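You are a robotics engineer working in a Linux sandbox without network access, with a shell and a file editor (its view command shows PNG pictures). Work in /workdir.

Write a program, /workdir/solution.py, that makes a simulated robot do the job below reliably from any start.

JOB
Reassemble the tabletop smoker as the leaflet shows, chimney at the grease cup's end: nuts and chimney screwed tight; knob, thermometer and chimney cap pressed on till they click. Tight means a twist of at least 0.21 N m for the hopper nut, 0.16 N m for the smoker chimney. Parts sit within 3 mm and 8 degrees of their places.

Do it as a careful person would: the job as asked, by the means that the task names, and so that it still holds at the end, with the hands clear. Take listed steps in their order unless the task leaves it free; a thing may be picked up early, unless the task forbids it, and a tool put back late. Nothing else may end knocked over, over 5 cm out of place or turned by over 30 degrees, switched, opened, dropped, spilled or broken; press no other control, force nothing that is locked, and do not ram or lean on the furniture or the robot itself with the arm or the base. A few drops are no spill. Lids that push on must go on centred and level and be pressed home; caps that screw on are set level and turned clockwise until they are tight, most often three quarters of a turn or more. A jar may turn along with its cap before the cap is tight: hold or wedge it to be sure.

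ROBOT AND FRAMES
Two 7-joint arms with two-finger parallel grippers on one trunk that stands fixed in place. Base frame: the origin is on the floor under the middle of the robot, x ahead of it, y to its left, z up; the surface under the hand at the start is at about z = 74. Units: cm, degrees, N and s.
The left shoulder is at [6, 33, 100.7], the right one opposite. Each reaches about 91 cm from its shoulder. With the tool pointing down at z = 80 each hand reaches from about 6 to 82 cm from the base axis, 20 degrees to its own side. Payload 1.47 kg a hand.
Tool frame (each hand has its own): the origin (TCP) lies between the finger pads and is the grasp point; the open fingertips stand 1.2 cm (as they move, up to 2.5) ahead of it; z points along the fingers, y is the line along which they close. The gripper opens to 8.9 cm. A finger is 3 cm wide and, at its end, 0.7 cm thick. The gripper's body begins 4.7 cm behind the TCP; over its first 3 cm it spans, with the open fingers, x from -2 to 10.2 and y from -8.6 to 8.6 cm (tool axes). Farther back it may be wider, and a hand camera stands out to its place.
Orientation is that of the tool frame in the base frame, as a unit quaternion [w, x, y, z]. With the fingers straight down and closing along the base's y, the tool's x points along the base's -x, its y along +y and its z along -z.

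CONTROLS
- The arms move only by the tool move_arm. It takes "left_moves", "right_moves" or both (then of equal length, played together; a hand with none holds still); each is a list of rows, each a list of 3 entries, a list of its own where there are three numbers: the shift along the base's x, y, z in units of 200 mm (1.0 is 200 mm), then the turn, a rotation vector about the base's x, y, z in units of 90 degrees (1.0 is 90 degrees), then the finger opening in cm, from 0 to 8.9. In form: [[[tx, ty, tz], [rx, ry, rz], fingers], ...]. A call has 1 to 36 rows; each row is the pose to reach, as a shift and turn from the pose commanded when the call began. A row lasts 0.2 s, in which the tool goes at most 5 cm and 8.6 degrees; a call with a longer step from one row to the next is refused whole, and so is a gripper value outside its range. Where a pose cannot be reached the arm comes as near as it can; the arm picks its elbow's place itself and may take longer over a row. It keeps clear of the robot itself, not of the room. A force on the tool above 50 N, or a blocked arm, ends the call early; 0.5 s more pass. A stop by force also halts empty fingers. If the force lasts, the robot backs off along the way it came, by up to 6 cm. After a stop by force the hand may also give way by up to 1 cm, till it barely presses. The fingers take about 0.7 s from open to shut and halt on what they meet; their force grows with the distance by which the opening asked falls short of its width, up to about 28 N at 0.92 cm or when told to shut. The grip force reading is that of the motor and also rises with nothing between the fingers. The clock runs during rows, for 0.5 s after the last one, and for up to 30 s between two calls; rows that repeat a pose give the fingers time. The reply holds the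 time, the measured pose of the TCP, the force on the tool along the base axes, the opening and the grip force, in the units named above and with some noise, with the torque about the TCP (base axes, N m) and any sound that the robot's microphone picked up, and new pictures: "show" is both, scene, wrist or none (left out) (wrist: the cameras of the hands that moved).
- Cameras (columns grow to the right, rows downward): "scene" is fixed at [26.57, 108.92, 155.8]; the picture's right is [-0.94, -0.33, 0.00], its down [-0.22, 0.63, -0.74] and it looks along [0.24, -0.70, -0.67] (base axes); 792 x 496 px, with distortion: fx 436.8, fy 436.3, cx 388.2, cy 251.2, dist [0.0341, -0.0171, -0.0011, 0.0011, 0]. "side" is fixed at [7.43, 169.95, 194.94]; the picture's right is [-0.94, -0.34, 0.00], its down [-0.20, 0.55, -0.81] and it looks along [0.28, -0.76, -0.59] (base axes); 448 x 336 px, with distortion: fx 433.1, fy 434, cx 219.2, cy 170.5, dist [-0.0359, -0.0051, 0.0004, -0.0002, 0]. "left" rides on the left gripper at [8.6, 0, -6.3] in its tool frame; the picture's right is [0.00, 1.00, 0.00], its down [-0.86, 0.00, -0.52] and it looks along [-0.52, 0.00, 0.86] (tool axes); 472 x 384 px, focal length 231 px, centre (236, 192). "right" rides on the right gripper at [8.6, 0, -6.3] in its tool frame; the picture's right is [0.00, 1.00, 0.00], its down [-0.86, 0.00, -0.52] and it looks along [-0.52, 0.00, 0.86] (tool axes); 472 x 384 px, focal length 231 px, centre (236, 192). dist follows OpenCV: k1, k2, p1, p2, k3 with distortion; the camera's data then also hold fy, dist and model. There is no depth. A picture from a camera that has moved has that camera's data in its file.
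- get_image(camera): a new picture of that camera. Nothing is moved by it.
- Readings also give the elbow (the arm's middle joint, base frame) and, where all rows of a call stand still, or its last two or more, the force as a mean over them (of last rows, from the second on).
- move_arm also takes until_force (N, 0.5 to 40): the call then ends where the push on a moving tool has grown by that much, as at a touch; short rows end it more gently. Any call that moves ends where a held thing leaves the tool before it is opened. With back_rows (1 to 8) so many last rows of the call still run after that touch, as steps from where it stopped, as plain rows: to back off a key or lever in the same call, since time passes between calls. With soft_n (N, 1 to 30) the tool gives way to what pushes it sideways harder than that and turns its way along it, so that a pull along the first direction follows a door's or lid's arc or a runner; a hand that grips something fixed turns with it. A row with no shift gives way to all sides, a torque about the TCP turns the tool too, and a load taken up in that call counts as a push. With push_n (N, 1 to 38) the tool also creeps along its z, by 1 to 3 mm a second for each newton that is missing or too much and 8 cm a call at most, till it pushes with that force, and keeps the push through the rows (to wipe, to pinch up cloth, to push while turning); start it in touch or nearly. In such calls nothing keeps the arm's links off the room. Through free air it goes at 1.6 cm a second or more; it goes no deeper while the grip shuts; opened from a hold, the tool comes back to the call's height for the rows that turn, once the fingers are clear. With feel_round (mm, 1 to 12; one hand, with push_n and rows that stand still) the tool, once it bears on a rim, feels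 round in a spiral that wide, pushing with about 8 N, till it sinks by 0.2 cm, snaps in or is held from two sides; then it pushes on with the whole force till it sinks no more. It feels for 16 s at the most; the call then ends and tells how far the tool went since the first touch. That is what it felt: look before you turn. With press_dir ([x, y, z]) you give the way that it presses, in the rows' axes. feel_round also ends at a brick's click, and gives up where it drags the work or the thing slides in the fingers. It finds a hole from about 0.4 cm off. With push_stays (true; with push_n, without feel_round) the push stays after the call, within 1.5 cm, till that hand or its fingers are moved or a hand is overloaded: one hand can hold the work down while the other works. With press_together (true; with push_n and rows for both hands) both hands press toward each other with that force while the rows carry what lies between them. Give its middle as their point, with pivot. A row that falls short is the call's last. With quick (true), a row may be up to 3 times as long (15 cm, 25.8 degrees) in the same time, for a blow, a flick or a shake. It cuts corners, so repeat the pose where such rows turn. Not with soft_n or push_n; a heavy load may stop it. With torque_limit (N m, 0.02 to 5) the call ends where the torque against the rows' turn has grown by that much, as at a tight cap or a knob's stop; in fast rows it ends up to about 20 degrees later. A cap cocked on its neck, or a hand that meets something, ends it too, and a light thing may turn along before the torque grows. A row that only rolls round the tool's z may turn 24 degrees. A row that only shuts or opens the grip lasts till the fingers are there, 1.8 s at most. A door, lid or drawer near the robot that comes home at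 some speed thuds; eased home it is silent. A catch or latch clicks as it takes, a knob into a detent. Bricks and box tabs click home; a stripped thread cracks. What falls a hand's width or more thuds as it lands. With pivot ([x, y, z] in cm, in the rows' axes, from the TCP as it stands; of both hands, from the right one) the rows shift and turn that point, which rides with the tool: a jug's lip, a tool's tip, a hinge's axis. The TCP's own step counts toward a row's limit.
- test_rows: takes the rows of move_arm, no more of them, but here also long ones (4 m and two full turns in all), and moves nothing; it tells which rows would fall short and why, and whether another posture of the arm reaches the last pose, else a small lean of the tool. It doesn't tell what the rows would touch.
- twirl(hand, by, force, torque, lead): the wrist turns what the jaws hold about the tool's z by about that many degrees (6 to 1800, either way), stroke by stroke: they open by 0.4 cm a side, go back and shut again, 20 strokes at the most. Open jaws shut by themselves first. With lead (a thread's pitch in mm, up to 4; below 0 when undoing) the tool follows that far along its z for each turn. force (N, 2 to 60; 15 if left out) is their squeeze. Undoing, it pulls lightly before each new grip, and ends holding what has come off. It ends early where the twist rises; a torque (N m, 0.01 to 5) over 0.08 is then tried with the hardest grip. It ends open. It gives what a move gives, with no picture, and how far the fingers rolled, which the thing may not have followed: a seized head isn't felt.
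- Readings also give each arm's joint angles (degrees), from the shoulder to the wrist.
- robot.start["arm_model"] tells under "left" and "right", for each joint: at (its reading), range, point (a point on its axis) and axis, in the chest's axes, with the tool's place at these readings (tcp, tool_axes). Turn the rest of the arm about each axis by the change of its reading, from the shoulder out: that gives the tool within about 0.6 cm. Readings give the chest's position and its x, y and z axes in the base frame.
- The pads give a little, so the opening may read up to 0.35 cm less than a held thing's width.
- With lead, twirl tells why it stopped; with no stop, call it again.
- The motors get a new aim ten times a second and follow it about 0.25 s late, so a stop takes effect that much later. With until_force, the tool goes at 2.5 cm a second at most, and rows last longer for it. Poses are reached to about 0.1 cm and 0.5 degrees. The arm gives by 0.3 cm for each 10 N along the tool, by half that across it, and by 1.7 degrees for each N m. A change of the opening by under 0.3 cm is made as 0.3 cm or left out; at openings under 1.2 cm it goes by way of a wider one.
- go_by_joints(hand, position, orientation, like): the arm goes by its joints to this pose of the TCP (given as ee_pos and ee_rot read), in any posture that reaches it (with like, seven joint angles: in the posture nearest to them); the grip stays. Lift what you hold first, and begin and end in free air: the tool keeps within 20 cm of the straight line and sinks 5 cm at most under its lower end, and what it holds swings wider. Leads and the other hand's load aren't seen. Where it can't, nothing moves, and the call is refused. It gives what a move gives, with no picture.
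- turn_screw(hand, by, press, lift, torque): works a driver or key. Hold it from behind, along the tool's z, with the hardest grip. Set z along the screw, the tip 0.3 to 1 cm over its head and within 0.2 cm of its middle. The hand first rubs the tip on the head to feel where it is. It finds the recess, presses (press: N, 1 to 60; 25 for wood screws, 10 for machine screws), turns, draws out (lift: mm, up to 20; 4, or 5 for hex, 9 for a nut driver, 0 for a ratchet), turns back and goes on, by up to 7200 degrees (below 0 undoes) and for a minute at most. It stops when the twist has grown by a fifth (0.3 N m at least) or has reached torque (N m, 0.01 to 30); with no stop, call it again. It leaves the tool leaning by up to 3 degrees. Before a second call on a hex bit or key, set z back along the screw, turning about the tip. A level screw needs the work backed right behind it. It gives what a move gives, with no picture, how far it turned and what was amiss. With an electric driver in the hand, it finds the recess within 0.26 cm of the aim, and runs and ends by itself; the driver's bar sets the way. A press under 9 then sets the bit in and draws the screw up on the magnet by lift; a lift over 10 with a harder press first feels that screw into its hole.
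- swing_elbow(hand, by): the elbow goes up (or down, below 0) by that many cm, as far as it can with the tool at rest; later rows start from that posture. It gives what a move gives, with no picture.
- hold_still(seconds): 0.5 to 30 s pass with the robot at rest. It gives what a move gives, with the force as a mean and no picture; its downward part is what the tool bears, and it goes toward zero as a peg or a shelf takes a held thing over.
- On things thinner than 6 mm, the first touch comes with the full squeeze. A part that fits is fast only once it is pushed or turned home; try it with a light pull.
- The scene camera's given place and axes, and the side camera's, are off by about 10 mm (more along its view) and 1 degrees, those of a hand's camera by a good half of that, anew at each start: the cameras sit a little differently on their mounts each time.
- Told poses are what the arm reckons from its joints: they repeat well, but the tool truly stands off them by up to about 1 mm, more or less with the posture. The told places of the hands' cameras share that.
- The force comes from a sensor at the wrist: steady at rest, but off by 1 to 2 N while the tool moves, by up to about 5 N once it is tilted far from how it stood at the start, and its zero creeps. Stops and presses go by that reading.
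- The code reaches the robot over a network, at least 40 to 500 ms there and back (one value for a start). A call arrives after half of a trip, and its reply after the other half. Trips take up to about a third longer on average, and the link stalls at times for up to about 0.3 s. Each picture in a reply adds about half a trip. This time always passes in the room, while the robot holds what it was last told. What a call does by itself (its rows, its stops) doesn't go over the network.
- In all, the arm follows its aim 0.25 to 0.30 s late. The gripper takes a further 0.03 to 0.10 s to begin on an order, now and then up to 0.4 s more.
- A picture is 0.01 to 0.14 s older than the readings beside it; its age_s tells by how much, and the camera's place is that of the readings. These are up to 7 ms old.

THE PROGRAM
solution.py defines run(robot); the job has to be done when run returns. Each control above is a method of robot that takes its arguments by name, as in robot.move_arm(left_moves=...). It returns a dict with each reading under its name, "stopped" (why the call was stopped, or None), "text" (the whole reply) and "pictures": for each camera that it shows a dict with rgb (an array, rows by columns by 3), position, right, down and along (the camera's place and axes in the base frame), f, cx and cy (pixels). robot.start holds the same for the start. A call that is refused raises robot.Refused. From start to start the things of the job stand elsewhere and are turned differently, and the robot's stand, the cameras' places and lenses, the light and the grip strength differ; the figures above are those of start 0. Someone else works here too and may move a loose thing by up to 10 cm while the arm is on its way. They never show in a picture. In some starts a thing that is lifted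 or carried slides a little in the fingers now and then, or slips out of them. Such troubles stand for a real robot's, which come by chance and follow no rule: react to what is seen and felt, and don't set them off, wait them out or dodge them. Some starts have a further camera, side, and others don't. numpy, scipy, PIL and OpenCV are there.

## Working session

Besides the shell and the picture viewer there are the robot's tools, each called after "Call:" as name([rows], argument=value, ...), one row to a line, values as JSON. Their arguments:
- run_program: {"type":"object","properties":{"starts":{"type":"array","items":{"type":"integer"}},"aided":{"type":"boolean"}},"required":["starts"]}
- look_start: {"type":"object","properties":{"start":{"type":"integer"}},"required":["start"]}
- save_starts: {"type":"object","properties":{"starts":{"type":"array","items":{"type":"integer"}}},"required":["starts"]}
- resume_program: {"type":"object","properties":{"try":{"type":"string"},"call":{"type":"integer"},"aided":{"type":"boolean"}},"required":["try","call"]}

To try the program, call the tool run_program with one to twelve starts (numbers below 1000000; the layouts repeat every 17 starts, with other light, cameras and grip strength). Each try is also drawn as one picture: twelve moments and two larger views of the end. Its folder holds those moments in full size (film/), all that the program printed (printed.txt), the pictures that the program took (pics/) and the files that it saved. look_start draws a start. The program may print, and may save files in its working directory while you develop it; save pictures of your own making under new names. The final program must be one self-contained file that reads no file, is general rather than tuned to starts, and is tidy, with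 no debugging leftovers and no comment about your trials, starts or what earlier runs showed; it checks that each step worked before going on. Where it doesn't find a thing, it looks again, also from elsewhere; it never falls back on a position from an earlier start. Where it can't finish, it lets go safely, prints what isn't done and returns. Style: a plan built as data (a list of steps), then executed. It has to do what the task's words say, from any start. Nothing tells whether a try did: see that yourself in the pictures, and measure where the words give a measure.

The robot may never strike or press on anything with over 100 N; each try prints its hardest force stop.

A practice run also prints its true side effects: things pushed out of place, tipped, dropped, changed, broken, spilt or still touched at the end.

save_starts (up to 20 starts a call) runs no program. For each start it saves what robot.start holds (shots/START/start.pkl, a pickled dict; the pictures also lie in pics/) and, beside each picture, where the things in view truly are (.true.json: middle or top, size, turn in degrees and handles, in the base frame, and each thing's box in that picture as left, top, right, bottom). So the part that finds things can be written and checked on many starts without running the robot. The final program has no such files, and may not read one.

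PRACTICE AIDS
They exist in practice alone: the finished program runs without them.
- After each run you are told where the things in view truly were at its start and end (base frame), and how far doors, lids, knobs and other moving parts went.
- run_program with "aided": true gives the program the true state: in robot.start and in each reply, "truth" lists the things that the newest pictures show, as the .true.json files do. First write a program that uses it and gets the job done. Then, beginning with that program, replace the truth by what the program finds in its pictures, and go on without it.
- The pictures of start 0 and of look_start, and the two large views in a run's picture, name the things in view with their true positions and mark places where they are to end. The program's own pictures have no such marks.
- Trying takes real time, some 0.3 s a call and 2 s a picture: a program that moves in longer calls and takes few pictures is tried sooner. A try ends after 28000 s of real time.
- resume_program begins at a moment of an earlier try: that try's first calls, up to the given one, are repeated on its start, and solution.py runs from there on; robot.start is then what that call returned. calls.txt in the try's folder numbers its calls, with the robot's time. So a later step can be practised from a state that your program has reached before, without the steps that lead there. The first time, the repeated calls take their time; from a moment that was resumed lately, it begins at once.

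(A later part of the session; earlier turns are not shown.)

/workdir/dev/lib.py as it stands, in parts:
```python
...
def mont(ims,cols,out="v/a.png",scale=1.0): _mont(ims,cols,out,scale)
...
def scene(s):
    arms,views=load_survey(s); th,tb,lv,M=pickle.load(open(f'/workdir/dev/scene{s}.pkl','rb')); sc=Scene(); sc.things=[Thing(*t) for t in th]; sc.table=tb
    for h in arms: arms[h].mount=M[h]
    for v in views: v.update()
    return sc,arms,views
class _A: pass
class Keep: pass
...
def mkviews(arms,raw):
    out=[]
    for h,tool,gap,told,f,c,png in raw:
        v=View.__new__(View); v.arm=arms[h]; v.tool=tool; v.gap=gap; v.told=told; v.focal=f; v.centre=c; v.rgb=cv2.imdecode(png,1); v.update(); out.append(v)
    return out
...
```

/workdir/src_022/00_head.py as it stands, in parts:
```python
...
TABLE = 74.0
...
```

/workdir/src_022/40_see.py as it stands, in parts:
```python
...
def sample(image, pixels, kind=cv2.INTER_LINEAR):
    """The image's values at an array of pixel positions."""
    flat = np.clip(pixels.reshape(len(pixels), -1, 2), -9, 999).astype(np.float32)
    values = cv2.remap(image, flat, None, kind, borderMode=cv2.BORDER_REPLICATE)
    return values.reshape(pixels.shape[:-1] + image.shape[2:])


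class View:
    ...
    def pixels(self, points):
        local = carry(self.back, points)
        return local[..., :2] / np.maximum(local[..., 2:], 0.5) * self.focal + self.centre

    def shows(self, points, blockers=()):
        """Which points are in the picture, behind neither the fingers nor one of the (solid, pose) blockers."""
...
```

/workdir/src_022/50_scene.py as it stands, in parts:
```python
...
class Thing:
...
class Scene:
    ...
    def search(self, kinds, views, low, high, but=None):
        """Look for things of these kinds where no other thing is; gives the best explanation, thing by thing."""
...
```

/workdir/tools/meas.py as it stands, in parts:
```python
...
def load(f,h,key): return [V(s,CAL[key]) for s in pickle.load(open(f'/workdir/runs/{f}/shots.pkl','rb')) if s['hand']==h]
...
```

```bash
cd /workdir; grep '^#' runs/022_start95/log.txt | cut -c3-170 | awk '/take motor/{p=1} !p' | head -50; echo ...;  grep '^#' runs/022_start95/log.txt | cut -c3-170 | awk '/take cup/{p=1} p' | head -12
```

```text
FOUND [('hood', 0.56), ('smoker', 0.5)]
FOUND [('cover', 0.65), ('guard', 0.59), ('grate', 0.56), ('grate', 0.55), ('hopper', 0.54), ('stand', 0.45), ('cradle', 0.43), ('baffle', 0.32), ('pan', 0.25)]
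FOUND [('leaflet', 0.45)]
FOUND [('cap', 0.76), ('plate', 0.72), ('nut', 0.67), ('motor', 0.64), ('fan', 0.61), ('nut', 0.56), ('knob', 0.44), ('cup', 0.24), ('chimney', 0.24), ('thermometer', 0
FOUND [('auger', 0.25)]
SHORTFALL left [  0.4 -18.5   1.8] [-16.  -9. -28.] [ 10.3 -14.5  58.6 123.8  37.2  56.4 -37.5]
SHORTFALL left [  0.4 -18.5   1.7] [-16.  -9. -28.] [ 10.2 -14.6  58.7 123.7  37.2  56.5 -37.6]
SHORTFALL left [  0.3 -15.3  -3.6] [-14.  -8. -23.] [ 48.5  -4.8  24.3 113.8  23.7  57.2 -31.1]
SHORTFALL left [ 3.3 32.8  0. ] [ 1.  1. 56.] [ 57.  -55.3   8.8 168.5 -10.2  91.2 146.3]
SHORTFALL left [ 2.2 30.9  0. ] [ 1.  1. 51.] [ 87.  -62.7 -25.6 167.5 -29.1 103.  170.3]
SHORTFALL left [ 2.2 30.9  0. ] [ 1.  1. 51.] [ 87.  -62.7 -25.6 167.5 -29.1 103.  170.3]
SHORTFALL left [52.2 45.7  1.7] [-17. -59. 141.] [ 87.  -62.7 -25.6 167.5 -29.1 103.  170.3]
SHORTFALL left [52.2 45.7  1.7] [-17. -59. 141.] [ 87.  -62.7 -25.6 167.5 -29.1 103.  170.3]
SHORTFALL left [52.2 45.7  1.7] [-17. -59. 141.] [ 87.  -62.7 -25.6 167.5 -29.1 103.  170.3]
FOUND [('hood', 0.58), ('smoker', 0.5)]
FOUND [('cover', 0.65), ('guard', 0.59), ('grate', 0.56), ('grate', 0.55), ('hopper', 0.54), ('stand', 0.45), ('baffle', 0.37), ('cradle', 0.37), ('pan', 0.25)]
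FOUND [('leaflet', 0.45)]
FOUND [('cap', 0.76), ('nut', 0.7), ('motor', 0.64), ('nut', 0.56), ('knob', 0.44), ('fan', 0.41), ('chimney', 0.24), ('thermometer', 0.22), ('cup', 0.22), ('pot', 0.21
FOUND [('auger', 0.5)]
SHORTFALL right [-1.4  1.5 -0.7] [ 3. -4.  8.] [ -42.2  -55.8  -13.6  158.6    4.1  100.7 -138.3]
SHORTFALL right [-1.4  1.5 -0.7] [ 3. -4.  8.] [ -42.2  -55.8  -13.5  158.6    4.1  100.7 -138.2]
SHORTFALL right [-1.3  1.5 -6.3] [ 3. -4.  8.] [ -67.8  -53.4    5.1  148.6   12.   112.6 -155. ]
FOUND [('hood', 0.62), ('smoker', 0.5)]
FOUND [('cover', 0.65), ('guard', 0.59), ('grate', 0.59), ('grate', 0.56), ('hopper', 0.54), ('stand', 0.45), ('cradle', 0.37), ('baffle', 0.26), ('pan', 0.18)]
FOUND [('leaflet', 0.37)]
FOUND [('plate', 0.73), ('cap', 0.73), ('nut', 0.7), ('motor', 0.64), ('nut', 0.65), ('knob', 0.44), ('fan', 0.41), ('chimney', 0.28), ('cup', 0.25), ('thermometer', 0.
FOUND [('auger', 0.5)]
HEMMED []
take knob right tilt 0 cost 1.0
REFINE knob score 0.53 moved [ 0.02  0.04 -0.01] at [ 31.92 -42.14  74.83] tilt 0
gap 2.92 of 2.95 force [-0.08 -0.32  0.37]
SLIDE knob 0 [ 0.02 -0.05 -0.02] [ 0. -0. -0.] 0.73
HOST smoker edges 0.43 [ 0.08 -0.01 -0.01]
SEAT knob short 0.10 [ 0.  -0.4  0.6]
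PRESS knob 30 True 0.08
take fan left tilt 35 cost 9.1
SHORTFALL left [-3.  -3.8 -2.1] [-2.  5. -3.] [-12.3 -54.4   3.6 166.9  -2.3  97.1  -7.4]
SHORTFALL left [-2.6 -3.2 -1.8] [-1.  4. -2.] [-11.4 -54.8   4.4 167.8  -1.4  97.5  -7.2]
SHORTFALL left [-2.6 -3.2 -1.9] [-1.  4. -2.] [-11.5 -54.9   4.4 167.6  -1.4  97.7  -7.2]
TROUBLE the left arm does not reach that far
take fan left tilt 40 cost 12.2
SHORTFALL left [ 1.9 -9.7 -1.6] [ 55. -54.  74.] [-11.5 -55.7   4.8 167.9  -1.1  97.9  -6.3]
SHORTFALL left [ 1.9 -9.7 -1.6] [ 55. -54.  74.] [-11.5 -55.7   4.7 167.8  -1.1  97.9  -6.3]
SHORTFALL left [ 1.7 -9.7 -2.2] [ 54. -54.  74.] [-11.4 -56.    5.  167.   -1.1  98.7  -6.1]
TROUBLE the left arm does not reach that far
take fan left tilt 40 cost 14.9
SHORTFALL left [-3.8 -3.1 -2.5] [-2. 10. -3.] [-11.4 -56.    5.  167.   -1.1  98.7  -6.1]
SHORTFALL left [-3.8 -3.1 -2.5] [-2. 10. -3.] [-11.4 -56.    5.  167.   -1.1  98.7  -6.1]
SHORTFALL left [-3.8 -3.1 -2.5] [-2. 10. -3.] [-11.4 -56.    5.  167.   -1.1  98.7  -6.1]
TROUBLE the left arm does not reach that far
...
take cup right tilt 52 cost 18.9
REFINE cup score 0.18 moved [ 0.09 -0.09  0.  ] at [ 80.91 -13.32  76.34] tilt 0
TROUBLE the cup is not where it was
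FIND pan 0.21 [93.  10.9 74.9] 0 False
FIND cup 0.3 [86.1 -7.6 81.4] 84 True
FIND cup 0.27 [86.1 -6.6 81. ] 83 True
FIND cup 0.28 [86.  -9.4 80.9] 95 True
FIND cup 0.27 [85.6 -9.1 80.6] 91 True
TROUBLE the cup is not to be found
FIND baffle 0.31 [ 84.8 -11.2  79. ] 90 False
FIND pan 0.22 [90.4 11.9 74.9] 0 False
FIND cup 0.26 [83.7 -4.2 76.4] 0 False
```

```bash
cd /workdir && grep '^#' runs/022_start90/log.txt | cut -c3-170 | grep -v 'STROKE\|CREEP' | awk '/take baffle/{exit} 1' | head -110
```

```text
FOUND [('hood', 0.66), ('smoker', 0.56)]
FOUND [('cover', 0.76), ('guard', 0.76), ('grate', 0.73), ('grate', 0.67), ('hopper', 0.64), ('stand', 0.47), ('cradle', 0.51), ('baffle', 0.28), ('pan', 0.19)]
FOUND [('leaflet', 0.52)]
FOUND [('cap', 0.79), ('plate', 0.74), ('nut', 0.69), ('nut', 0.66), ('fan', 0.64), ('motor', 0.61), ('knob', 0.53), ('thermometer', 0.46), ('cup', 0.24), ('chimney', 0
FOUND [('auger', 0.38)]
SHORTFALL right [-1.7  2.6 -1.4] [ -7.  -2. -11.] [ 16.9 -54.5  -6.5 164.6 -16.8  95.3 143.4]
SHORTFALL right [-1.8  2.6 -1.5] [ -8.  -2. -11.] [ 16.9 -54.6  -6.6 164.5 -16.8  95.3 143.2]
SHORTFALL right [-1.3  2.  -4.6] [-6. -1. -8.] [  7.3 -55.1   3.9 160.2 -11.1  99.6 139.6]
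SHORTFALL left [-5.1 -4.7 -2.6] [ 5. -6. 10.] [ 13.1 -72.7  29.5 168.7   3.2  86.8  89.4]
SHORTFALL left [-5.  -4.5 -2.5] [ 5. -6. 10.] [ 15.9 -71.4  27.5 168.7   1.5  86.8  92.2]
SHORTFALL left [-3.4 -3.1 -5.8] [ 3. -4.  7.] [ 32.6 -64.9  18.5 162.3  -7.1  94.7 111.4]
FOUND [('hood', 0.62), ('smoker', 0.56)]
FOUND [('cover', 0.76), ('guard', 0.76), ('grate', 0.73), ('grate', 0.67), ('hopper', 0.63), ('stand', 0.47), ('cradle', 0.4), ('baffle', 0.25), ('pan', 0.19)]
FOUND [('leaflet', 0.35)]
FOUND [('cap', 0.75), ('plate', 0.74), ('nut', 0.67), ('fan', 0.65), ('nut', 0.64), ('motor', 0.55), ('knob', 0.53), ('thermometer', 0.46), ('chimney', 0.23), ('pot', 0
FOUND [('auger', 0.3)]
FOUND [('smoker', 0.56), ('hood', 0.53)]
FOUND [('cover', 0.76), ('guard', 0.76), ('grate', 0.73), ('grate', 0.67), ('hopper', 0.63), ('stand', 0.47), ('cradle', 0.4), ('baffle', 0.25), ('pan', 0.19)]
FOUND [('leaflet', 0.35)]
FOUND [('nut', 0.76), ('plate', 0.75), ('cap', 0.75), ('nut', 0.74), ('fan', 0.65), ('motor', 0.55), ('knob', 0.53), ('thermometer', 0.46), ('chimney', 0.23), ('cup', 0
FOUND [('auger', 0.3)]
HEMMED []
take knob right tilt 0 cost 1.8
REFINE knob score 0.62 moved [ 0.04 -0.02  0.  ] at [ 42.95 -33.87  74.87] tilt 0
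gap 2.96 of 2.95 force [-0.03 -0.1   0.47]
SLIDE knob 0 [-0.05 -0.04 -0.03] [-0. -0. -0.] 0.67
HOST smoker edges 0.51 [0.02 0.04 0.  ]
SEAT knob short 0.16 [ 0.1 -0.3  0.9]
PRESS knob 30 True 0.09
take fan left tilt 0 cost 3.1
REFINE fan score 0.77 moved [ 0.03 -0.01 -0.02] at [26.02  6.95 76.74] tilt 0
gap 1.99 of 2.00 force [ 0.1   0.34 -0.07]
SLIDE fan 0 [ 0.04 -0.   -0.02] [-0. -0. -0.] 0.70
HOST smoker edges 0.57 [ 0.02 -0.04  0.  ]
SEAT fan short -0.04 [0.2 0.1 0.3]
HOST smoker edges 0.63 [-0.04 -0.    0.01]
CHECK fan 0.68 [-0.03 -0.16  0.  ] [ 0.   0.  -0.2]
take motor left tilt 8 cost 3.2
REFINE motor score 0.52 moved [ 0.06 -0.01 -0.04] at [33.6   9.3  76.21] tilt 0
gap 4.01 of 4.00 force [0.66 2.   1.49]
TROUBLE the motor slipped out of the fingers
CHECK motor 0.22 [-0.33  0.94  0.  ] [0.  0.  0.2]
FIND motor 0.62 [32.9  8.  76.3] 0 False
take motor left tilt 0 cost 1.7
REFINE motor score 0.55 moved [ 0.06  0.01 -0.04] at [32.96  8.01 76.22] tilt 0
gap 4.01 of 4.00 force [-0.08  1.26  0.8 ]
SLIDE motor 0 [-0.1   0.12  0.05] [-0. -0. -0.] 0.59
HOST smoker edges 0.51 [ 0.02 -0.    0.01]
SEAT motor short -0.03 [ 0.5  0.3 -2.1]
HOST smoker edges 0.60 [ 0.02 -0.01  0.01]
CHECK motor 0.58 [ 0.01 -0.08  0.  ] [ 0.  0. -0.]
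take auger right tilt 17 cost 12.4
REFINE auger score 0.19 moved [ 5.39 -5.42 -0.03] at [78.5  -6.01 75.18] tilt 177
TROUBLE the auger is not where it was
FIND pan 0.27 [81.2 21.1 74.9] 0 False
FIND auger 0.26 [73.7  9.3 74.9] 7 False
FIND auger 0.25 [74.3 10.7 75.4] 163 False
FIND auger 0.28 [75.4 10.9 76.8] 35 False
FIND auger 0.25 [75.1 10.9 75.5] 144 False
take auger left tilt 4 cost 5.6
REFINE auger score 0.22 moved [10.54 -2.3  -0.25] at [85.69  8.6  75.23] tilt 137
TROUBLE the auger is not where it was
FIND pan 0.18 [83.4 11.2 74.9] 0 False
FIND auger 0.21 [86.5 24.5 76.1] 95 False
FIND auger 0.2 [92.6 24.6 74.9] 51 False
FIND auger 0.19 [ 71.3 -55.1  75.2] 18 False
FIND auger 0.23 [92.5 24.6 75.1] 12 False
TROUBLE the auger is not to be found
FIND pan 0.23 [86.7 20.4 79.1] 1 True
FIND auger 0.28 [87.4  6.9 75.2] 99 True
FIND auger 0.4 [92.3 -2.2 80.3] 29 True
FIND pan 0.2 [85.3 25.1 74.9] 0 False
FIND auger 0.24 [89.5 -2.7 76.5] 34 False
FIND auger 0.2 [109.7 -19.8  78.1] 54 False
FIND auger 0.47 [31.5 -7.6 75.4] 70 False
take auger right tilt 3 cost 5.2
REFINE auger score 0.52 moved [ 0.07  0.02 -0.01] at [31.55 -7.58 75.38] tilt 78
gap 2.49 of 2.48 force [ 0.31 -0.73  0.42]
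SLIDE auger 0 [ 0.01 -0.02  0.01] [-0.  -0.2 -0. ] 0.68
HOST smoker edges 0.52 [-0.09  0.13 -0.02]
SEAT auger short -0.09 [ 0.  -0.8  0.4]
HOST smoker edges 0.62 [ 0.04 -0.06 -0.03]
CHECK auger 0.57 [ 0.07 -0.05 -0.11] [-0.4  0.  -0.4]
take hopper right tilt 0 cost 0.1
REFINE hopper score 0.64 moved [ 0.02 -0.   -0.05] at [ 42.84 -21.79  78.45] tilt 0
gap 0.25 of 0.28 force [-0.24 -1.1   1.12]
SLIDE hopper 0 [ 0.08 -0.    0.  ] [-0.  -0.1  0. ] 0.53
HOST smoker edges 0.64 [ 0.03 -0.03 -0.01]
SEAT hopper short 0.03 [ 0.8 -0.9 -0.7]
HOST smoker edges 0.66 [ 0.02  0.   -0.01]
CHECK hopper 0.64 [0.06 0.03 0.  ] [0.  0.  0.1]
take nut right tilt 0 cost 2.2
REFINE nut score 0.77 moved [-0.01  0.01 -0.01] at [ 24.19 -21.78  74.69] tilt 0
gap 2.79 of 2.90 force [ 0.29 -0.73  0.36]
SLIDE nut 0 [ 0.    0.01 -0.04] [-0. -0.  0.] 0.76
HOST smoker edges 0.56 [ 0.01  0.01 -0.01]
SEAT nut short 0.83 [ 0.1 -0.7  0.4]
SCREW nut right span 170 tilt 0 high 0.83
take nut right tilt 0 cost 2.2
REFINE nut score 0.80 moved [-0.01 -0.   -0.  ] at [ 22.58 -11.58  74.7 ] tilt 0
gap 2.89 of 2.90 force [-0.06 -0.78  0.47]
SLIDE nut 0 [-0.04 -0.    0.04] [-0.  0.  0.] 0.86
HOST smoker edges 0.66 [-0.01 -0.03 -0.  ]
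SEAT nut short 0.82 [ 0.1 -0.8  0.4]
SCREW nut right span 170 tilt 0 high 0.82
take guard right tilt 0 cost 0.1
REFINE guard score 0.77 moved [ 0.04  0.   -0.04] at [ 52.98 -41.84  75.15] tilt 0
gap 0.40 of 0.39 force [-0.15 -0.62  0.09]
SLIDE guard 0 [ 0.03 -0.01 -0.06] [ 0.   0.1 -0. ] 0.76
HOST hopper edges 0.66 [ 0.02  0.02 -0.  ]
```

```bash
cd /workdir && export OMP_NUM_THREADS=1 OPENBLAS_NUM_THREADS=1 && cat > /tmp/first.py <<'E'
from dev.lib import *
def first_keep(run,s):
    f=open(f'/workdir/runs/{run}_start{s}/log.pkl','rb')
    while 1:
        n,k,d=pickle.load(f)
        if n=='keep': break
    K=Keep(); sc=K.scene=Scene(); sc.table=d['table']; sc.level=d['level']
    for kd,p,fl in d['things']: sc.things.append(Thing(kd,p))
    K.arms={}
    for h,(m,w) in d['arms'].items(): a=K.arms[h]=_A(); a.mount=m; a.wood=w; a.side=h
    K.views=mkviews(K.arms,d['views'])
    return K
E
cat /tmp/first.py | tail -n +2 >> dev/lib.py; python - <<'E'
from dev.lib import *
ims=[]
for s in (90,95,89):
    K=first_keep('022',s); print(s,{h:a.wood for h,a in K.arms.items()},len(K.views))
    for i in (0,1,8): ims.append(K.views[i].rgb[...,::-1].copy())
mont(ims,3)
E
```

```text
90 {'left': array([5.030356 , 4.934474 , 4.7770066], dtype=float32), 'right': array([5.033972, 4.89784 , 4.595973], dtype=float32)} 28
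95 {'left': array([5.0308504, 4.8751974, 4.725852 ], dtype=float32), 'right': array([5.197273 , 4.9972124, 4.7095304], dtype=float32)} 28
89 {'left': array([4.947577 , 4.8675346, 4.642451 ], dtype=float32), 'right': array([5.06821  , 4.9904327, 4.760858 ], dtype=float32)} 18
```

View /workdir/v/a.png

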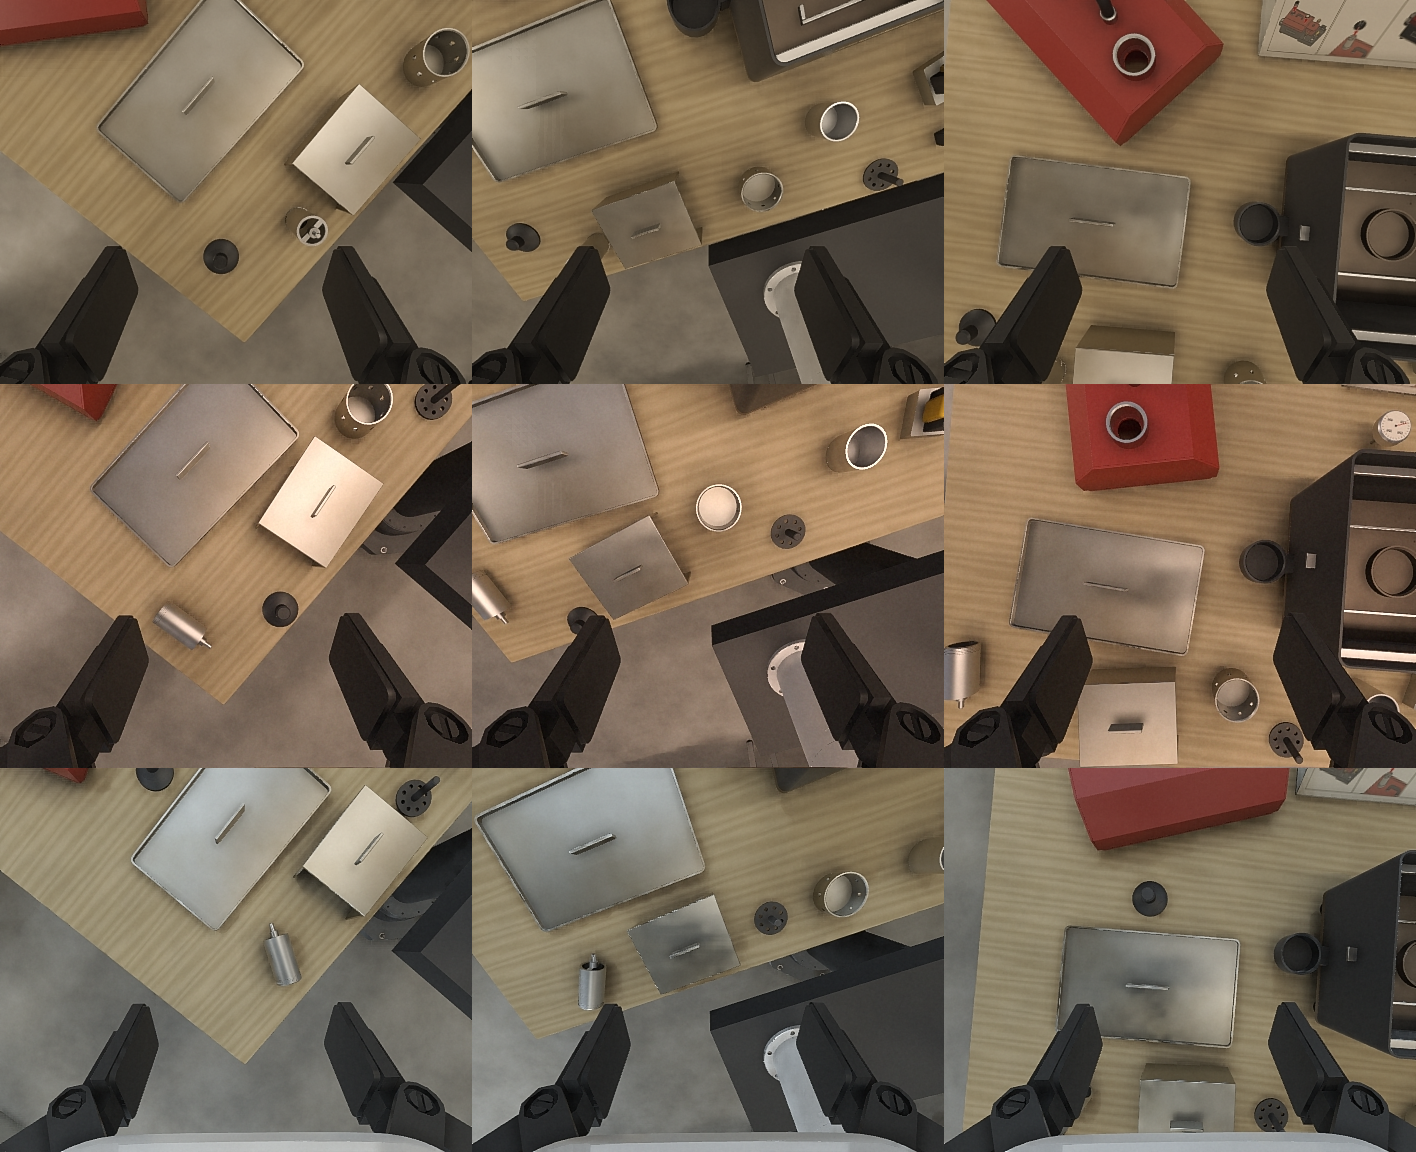

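```bash
cd /workdir && export OMP_NUM_THREADS=1 OPENBLAS_NUM_THREADS=1 && cat > /tmp/w.py <<'E'
from dev.lib import *
import re
def wood2(views):
    tones=np.concatenate([np.log(sample(cv2.blur(v.rgb,(3,3)),v.pixels(G[v.shows(G)]))+4.0) for v in views for G in [np.mgrid[38:80:0.5,-48:48:0.5,TABLE:TABLE+1].reshape(3,-1).T] if v.shows(G).any()]) if 0 else None
out=[]
for f in sorted(glob.glob('/workdir/runs/01[789]_start*')+glob.glob('/workdir/runs/022_start*')):
    run,s=re.search(r'(\d+)_start(\d+)',f).groups()
    try: K=first_keep(run,s)
    except Exception as e: print(run,s,e); continue
    pickle.dump((K.scene.table,{h:(a.mount,a.wood) for h,a in K.arms.items()},[(v.arm.side,v.tool,v.gap,v.told,v.focal,v.centre,v.rgb) for v in K.views]),open(f'/tmp/fv_{s}.pkl','wb'))
    print(s,K.scene.table.min(0).round(),K.scene.table.max(0).round(),{h[0]:(a.wood[[0,2]]-a.wood[1]).round(2).tolist() for h,a in K.arms.items()})
E
python /tmp/w.py 2>&1 || PYTHONPATH=. python /tmp/w.py | sed 's/\(\.[0-9][0-9]\)[0-9]*/\1/g'
```

```text
34 [ 30. -55.] [106.  80.] {'l': [0.07999999821186066, -0.20000000298023224], 'r': [0.05999999865889549, -0.18000000715255737]}
36 [ 35. -55.] [112.  81.] {'l': [0.15000000596046448, -0.18000000715255737], 'r': [0.12999999523162842, -0.20000000298023224]}
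37 [ 36. -64.] [111.  70.] {'l': [0.11999999731779099, -0.23000000417232513], 'r': [0.14000000059604645, -0.23999999463558197]}
39 [ 20. -55.] [96. 80.] {'l': [0.15000000596046448, -0.3199999928474426], 'r': [0.12999999523162842, -0.28999999165534973]}
40 [ 26. -65.] [102.  71.] {'l': [0.10999999940395355, -0.20999999344348907], 'r': [0.10999999940395355, -0.2199999988079071]}
41 [ 25. -60.] [102.  75.] {'l': [0.12999999523162842, -0.2800000011920929], 'r': [0.10000000149011612, -0.28999999165534973]}
42 [ 30. -60.] [106.  76.] {'l': [0.14000000059604645, -0.25999999046325684], 'r': [0.15000000596046448, -0.25999999046325684]}
45 [ 30. -65.] [106.  70.] {'l': [0.10000000149011612, -0.23000000417232513], 'r': [0.09000000357627869, -0.2199999988079071]}
46 [ 40. -55.] [112.  80.] {'l': [0.10999999940395355, -0.27000001072883606], 'r': [0.07999999821186066, -0.25999999046325684]}
47 [ 20. -56.] [97. 80.] {'l': [0.10000000149011612, -0.20999999344348907], 'r': [0.10999999940395355, -0.20999999344348907]}
49 [ 26. -65.] [102.  70.] {'l': [0.17000000178813934, -0.2800000011920929], 'r': [0.15000000596046448, -0.28999999165534973]}
50 [ 35. -70.] [111.  66.] {'l': [0.07000000029802322, -0.18000000715255737], 'r': [0.10000000149011612, -0.20999999344348907]}
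51 [ 30. -55.] [106.  80.] {'l': [0.10999999940395355, -0.23000000417232513], 'r': [0.10999999940395355, -0.25]}
52 [ 26. -60.] [102.  76.] {'l': [0.14000000059604645, -0.27000001072883606], 'r': [0.15000000596046448, -0.27000001072883606]}
53 [ 35. -55.] [111.  80.] {'l': [0.1599999964237213, -0.2800000011920929], 'r': [0.11999999731779099, -0.25999999046325684]}
54 [ 35. -65.] [111.  71.] {'l': [0.11999999731779099, -0.30000001192092896], 'r': [0.14000000059604645, -0.2800000011920929]}
55 [ 26. -60.] [102.  76.] {'l': [0.0, -0.1599999964237213], 'r': [0.05999999865889549, -0.18000000715255737]}
58 [ 26. -60.] [102.  75.] {'l': [0.14000000059604645, -0.30000001192092896], 'r': [0.14000000059604645, -0.2800000011920929]}
59 [ 30. -60.] [106.  76.] {'l': [0.09000000357627869, -0.20999999344348907], 'r': [0.09000000357627869, -0.20999999344348907]}
61 [ 26. -55.] [102.  80.] {'l': [0.05999999865889549, -0.15000000596046448], 'r': [0.07999999821186066, -0.1899999976158142]}
63 [ 40. -55.] [112.  81.] {'l': [0.10000000149011612, -0.25999999046325684], 'r': [0.07000000029802322, -0.2199999988079071]}
64 [ 20. -56.] [97. 80.] {'l': [0.10999999940395355, -0.2800000011920929], 'r': [0.10999999940395355, -0.30000001192092896]}
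66 [ 26. -65.] [102.  70.] {'l': [0.11999999731779099, -0.23000000417232513], 'r': [0.10999999940395355, -0.23000000417232513]}
67 [ 35. -70.] [111.  66.] {'l': [0.11999999731779099, -0.23999999463558197], 'r': [0.09000000357627869, -0.20999999344348907]}
68 [ 30. -55.] [106.  80.] {'l': [0.05999999865889549, -0.20000000298023224], 'r': [0.07999999821186066, -0.20999999344348907]}
69 [ 25. -60.] [102.  76.] {'l': [0.10999999940395355, -0.23000000417232513], 'r': [0.09000000357627869, -0.20999999344348907]}
70 [ 35. -54.] [112.  80.] {'l': [0.10999999940395355, -0.28999999165534973], 'r': [0.12999999523162842, -0.2800000011920929]}
71 [ 36. -65.] [111.  70.] {'l': [0.10999999940395355, -0.25], 'r': [0.15000000596046448, -0.25]}
72 [ 26. -60.] [102.  76.] {'l': [0.10000000149011612, -0.27000001072883606], 'r': [0.10000000149011612, -0.25999999046325684]}
73 [ 20. -55.] [96. 80.] {'l': [0.10999999940395355, -0.17000000178813934], 'r': [0.05999999865889549, -0.1599999964237213]}
74 [ 25. -64.] [102.  70.] {'l': [0.1599999964237213, -0.2800000011920929], 'r': [0.12999999523162842, -0.25999999046325684]}
75 [ 26. -60.] [102.  76.] {'l': [0.09000000357627869, -0.25], 'r': [0.1599999964237213, -0.30000001192092896]}
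76 [ 30. -60.] [106.  75.] {'l': [0.12999999523162842, -0.23999999463558197], 'r': [0.07000000029802322, -0.20999999344348907]}
77 [ 26. -60.] [102.  76.] {'l': [0.12999999523162842, -0.27000001072883606], 'r': [0.12999999523162842, -0.3100000023841858]}
78 [ 25. -55.] [102.  81.] {'l': [0.10999999940395355, -0.23999999463558197], 'r': [0.10999999940395355, -0.2199999988079071]}
79 [ 30. -64.] [107.  70.] {'l': [0.09000000357627869, -0.23000000417232513], 'r': [0.11999999731779099, -0.23999999463558197]}
80 [ 40. -55.] [112.  80.] {'l': [0.12999999523162842, -0.25999999046325684], 'r': [0.18000000715255737, -0.30000001192092896]}
81 [ 20. -55.] [96. 80.] {'l': [0.12999999523162842, -0.27000001072883606], 'r': [0.15000000596046448, -0.28999999165534973]}
82 [ 20. -65.] [96. 70.] {'l': [0.1599999964237213, -0.23999999463558197], 'r': [0.07999999821186066, -0.20999999344348907]}
83 [ 26. -64.] [101.  70.] {'l': [0.10999999940395355, -0.30000001192092896], 'r': [0.07000000029802322, -0.25]}
84 [ 35. -70.] [111.  66.] {'l': [0.09000000357627869, -0.25], 'r': [0.11999999731779099, -0.2800000011920929]}
85 [ 30. -54.] [106.  80.] {'l': [0.09000000357627869, -0.20999999344348907], 'r': [0.1599999964237213, -0.23999999463558197]}
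86 [ 26. -60.] [102.  76.] {'l': [0.10999999940395355, -0.2199999988079071], 'r': [0.10000000149011612, -0.23000000417232513]}
87 [ 36. -55.] [111.  80.] {'l': [0.17000000178813934, -0.33000001311302185], 'r': [0.15000000596046448, -0.3100000023841858]}
88 [ 35. -64.] [111.  70.] {'l': [0.09000000357627869, -0.23000000417232513], 'r': [0.10000000149011612, -0.23000000417232513]}
89 [ 26. -60.] [102.  76.] {'l': [0.07999999821186066, -0.23000000417232513], 'r': [0.07999999821186066, -0.23000000417232513]}
90 [ 10. -55.] [110.  94.] {'l': [0.10000000149011612, -0.1599999964237213], 'r': [0.14000000059604645, -0.30000001192092896]}
95 [ 10. -55.] [101.  94.] {'l': [0.1599999964237213, -0.15000000596046448], 'r': [0.20000000298023224, -0.28999999165534973]}
```

```bash
cd /workdir && echo == 87; grep '^#' runs/022_start87/log.txt | cut -c3-150 | awk '/take nut/{p=1} /take guard/{exit} p' | head -70; echo == 84; grep '^#' runs/022_start84/log.txt | cut -c3-150 | awk '/take auger/{p=1} /take hopper/{exit} p' | head -30;  echo == 80; grep '^#' runs/022_start80/log.txt | cut -c3-150 | awk '/take auger/{p=1} /take hopper/{exit} p' | head -30
```

```text
== 87
take nut right tilt 25 cost 4.5
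REFINE nut score 0.65 moved [ 0.04  0.05 -0.01] at [ 38.41 -21.19  74.69] tilt 0
gap 2.80 of 2.90 force [-0.23 -0.85 -0.68]
SLIDE nut 0 [ 0.   -0.02 -0.06] [0. 0. 0.] 0.51
HOST smoker edges 0.46 [-0.04 -0.03  0.  ]
SEAT nut short 0.83 [-0.7  0.5 -0.1]
SCREW nut right span 100 tilt 46 high 0.83
STROKE 0 False 75 [ 1.8 -1.2 -1.9] 0.17 z 0.83 [0. 0.]
CREEP 0.18
CREEP 0.18
CREEP 0.21
CREEP 0.21
CREEP 0.22
CREEP 0.22
CREEP 0.20
CREEP 0.26
CREEP 0.27
CREEP 0.27
CREEP 0.24
STROKE 1 False 79 [ 0.2 -2.4 -1.7] 0.16 z 0.79 [ 0.01 -0.01]
CREEP 0.20
CREEP 0.22
CREEP 0.22
CREEP 0.26
take nut right tilt 0 cost 1.0
REFINE nut score 0.66 moved [ 0.02  0.04 -0.01] at [ 38.65 -27.99  74.7 ] tilt 0
gap 2.88 of 2.90 force [-0.28  0.02  0.12]
SLIDE nut 0 [-0.02 -0.01  0.01] [ 0. -0. -0.] 0.68
HOST smoker edges 0.48 [ 0.04  0.04 -0.01]
SEAT nut short 0.81 [-0.9 -0.5 -0.2]
SCREW nut right span 170 tilt 0 high 0.81
STROKE 0 True 170 [3.2 1.7 0.8] 0.02 z 0.81 [0. 0.]
STROKE 1 True 170 [3.2 1.  0.8] 0.03 z 0.75 [0.02 0.01]
STROKE 2 True 170 [ 3.4  1.2 -0.1] 0.02 z 0.69 [0.04 0.02]
STROKE 3 True 170 [0.1 0.2 2.8] 0.02 z 0.63 [0.07 0.03]
STROKE 4 True 170 [ 0.4 -0.   0.1] -0.01 z 0.58 [0.07 0.03]
STROKE 5 True 170 [ 0.  -0.   0.1] 0.01 z 0.52 [0.07 0.03]
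STROKE 6 True 170 [1.  0.2 0.6] 0.01 z 0.46 [0.07 0.03]
STROKE 7 True 170 [-0.2  0.2 -0. ] 0.00 z 0.40 [0.08 0.03]
STROKE 8 True 170 [0.1 0.4 2.7] 0.01 z 0.34 [0.08 0.03]
STROKE 9 True 170 [ 1.2 -1.2  2.2] -0.01 z 0.28 [0.08 0.03]
STROKE 10 True 170 [0.1 0.3 2.7] 0.02 z 0.22 [0.09 0.02]
STROKE 11 True 170 [-0.2 -0.   0.1] -0.01 z 0.16 [0.09 0.03]
STROKE 12 False 133 [ 1.2  0.8 -0.3] -0.14 z 0.10 [0.09 0.03]
CREEP 0.27
CREEP 0.32
== 84
take auger right tilt 7 cost 2.8
REFINE auger score 0.37 moved [-1.28  5.18 -0.26] at [ 43.57 -21.89  78.1 ] tilt 18
take auger right tilt 6 cost 3.1
REFINE auger score 0.41 moved [-0.08 -0.57  1.11] at [ 43.49 -22.46  79.21] tilt 35
take auger right tilt 17 cost 2.8
REFINE auger score 0.39 moved [-0.03 -0.56 -0.06] at [ 43.47 -23.01  79.15] tilt 16
SYNC [0.11 0.01 0.12] [ 0.2 -0.1 -0.3]
gap 1.12 of 2.48 force [0.08 0.23 0.67]
TROUBLE the fingers did not close on the auger
FIND auger 0.35 [ 44.4 -24.6  78.1] 170 True
FIND auger 0.27 [ 44.6 -23.3  78.6] 18 True
FIND auger 0.29 [89.7 -4.3 75.4] 53 False
FIND auger 0.29 [ 43.6 -22.6  78.2] 107 True
take auger right tilt 3 cost 4.2
REFINE auger score 0.40 moved [-0.08 -0.5   0.41] at [ 43.51 -23.08  78.57] tilt 79
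take auger right tilt 4 cost 5.2
REFINE auger score 0.35 moved [ 0.03 -0.97  0.42] at [ 43.54 -24.05  78.99] tilt 126
take auger right tilt 5 cost 4.1
REFINE auger score 0.35 moved [-0.01 -0.14 -0.22] at [ 43.53 -24.18  78.77] tilt 124
gap 1.17 of 2.48 force [-0.23  0.49  1.06]
TROUBLE the fingers did not close on the auger
FIND auger 0.34 [ 43.6 -22.6  77.9] 166 True
FIND auger 0.29 [ 44.3 -23.2  77.9] 144 True
FIND auger 0.28 [89.1 -3.9 76.6] 144 False
FIND auger 0.33 [ 43.7 -24.8  77.8] 8 True
take auger right tilt 8 cost 12.0
REFINE auger score 0.34 moved [-0.16  1.44  1.05] at [ 43.49 -23.39  78.84] tilt 34
take auger right tilt 4 cost 6.5
REFINE auger score 0.39 moved [-0.   -1.05 -0.11] at [ 43.49 -24.44  78.73] tilt 22
take auger right tilt 1 cost 6.3
== 80
take auger right tilt 1 cost 5.0
REFINE auger score 0.43 moved [0.19 0.16 0.05] at [43.76 12.9  75.22] tilt 102
gap 1.20 of 2.48 force [-0.07  0.28 -0.33]
TROUBLE the fingers did not close on the auger
FIND auger 0.49 [44.1  5.5 75.2] 34 False
take auger right tilt 0 cost 5.8
REFINE auger score 0.44 moved [-0.11  0.14 -0.05] at [43.99  5.6  75.14] tilt 62
gap 2.44 of 2.48 force [-0.11  0.19 -0.43]
SYNC [-0.48 -0.37 -0.09] [-0.3 -0.2 -0. ]
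SLIDE auger 0 [ 0.   -0.08  0.06] [-0.  -0.7  0. ] 0.54
HOST smoker edges 0.50 [-0.14 -0.02  0.01]
SEAT auger short -0.03 [1.6 0.4 0.5]
HOST smoker edges 0.59 [ 0.09 -0.   -0.01]
CHECK auger 0.54 [ 0.    0.09 -0.13] [-0.7 -0.  -0.1]
```

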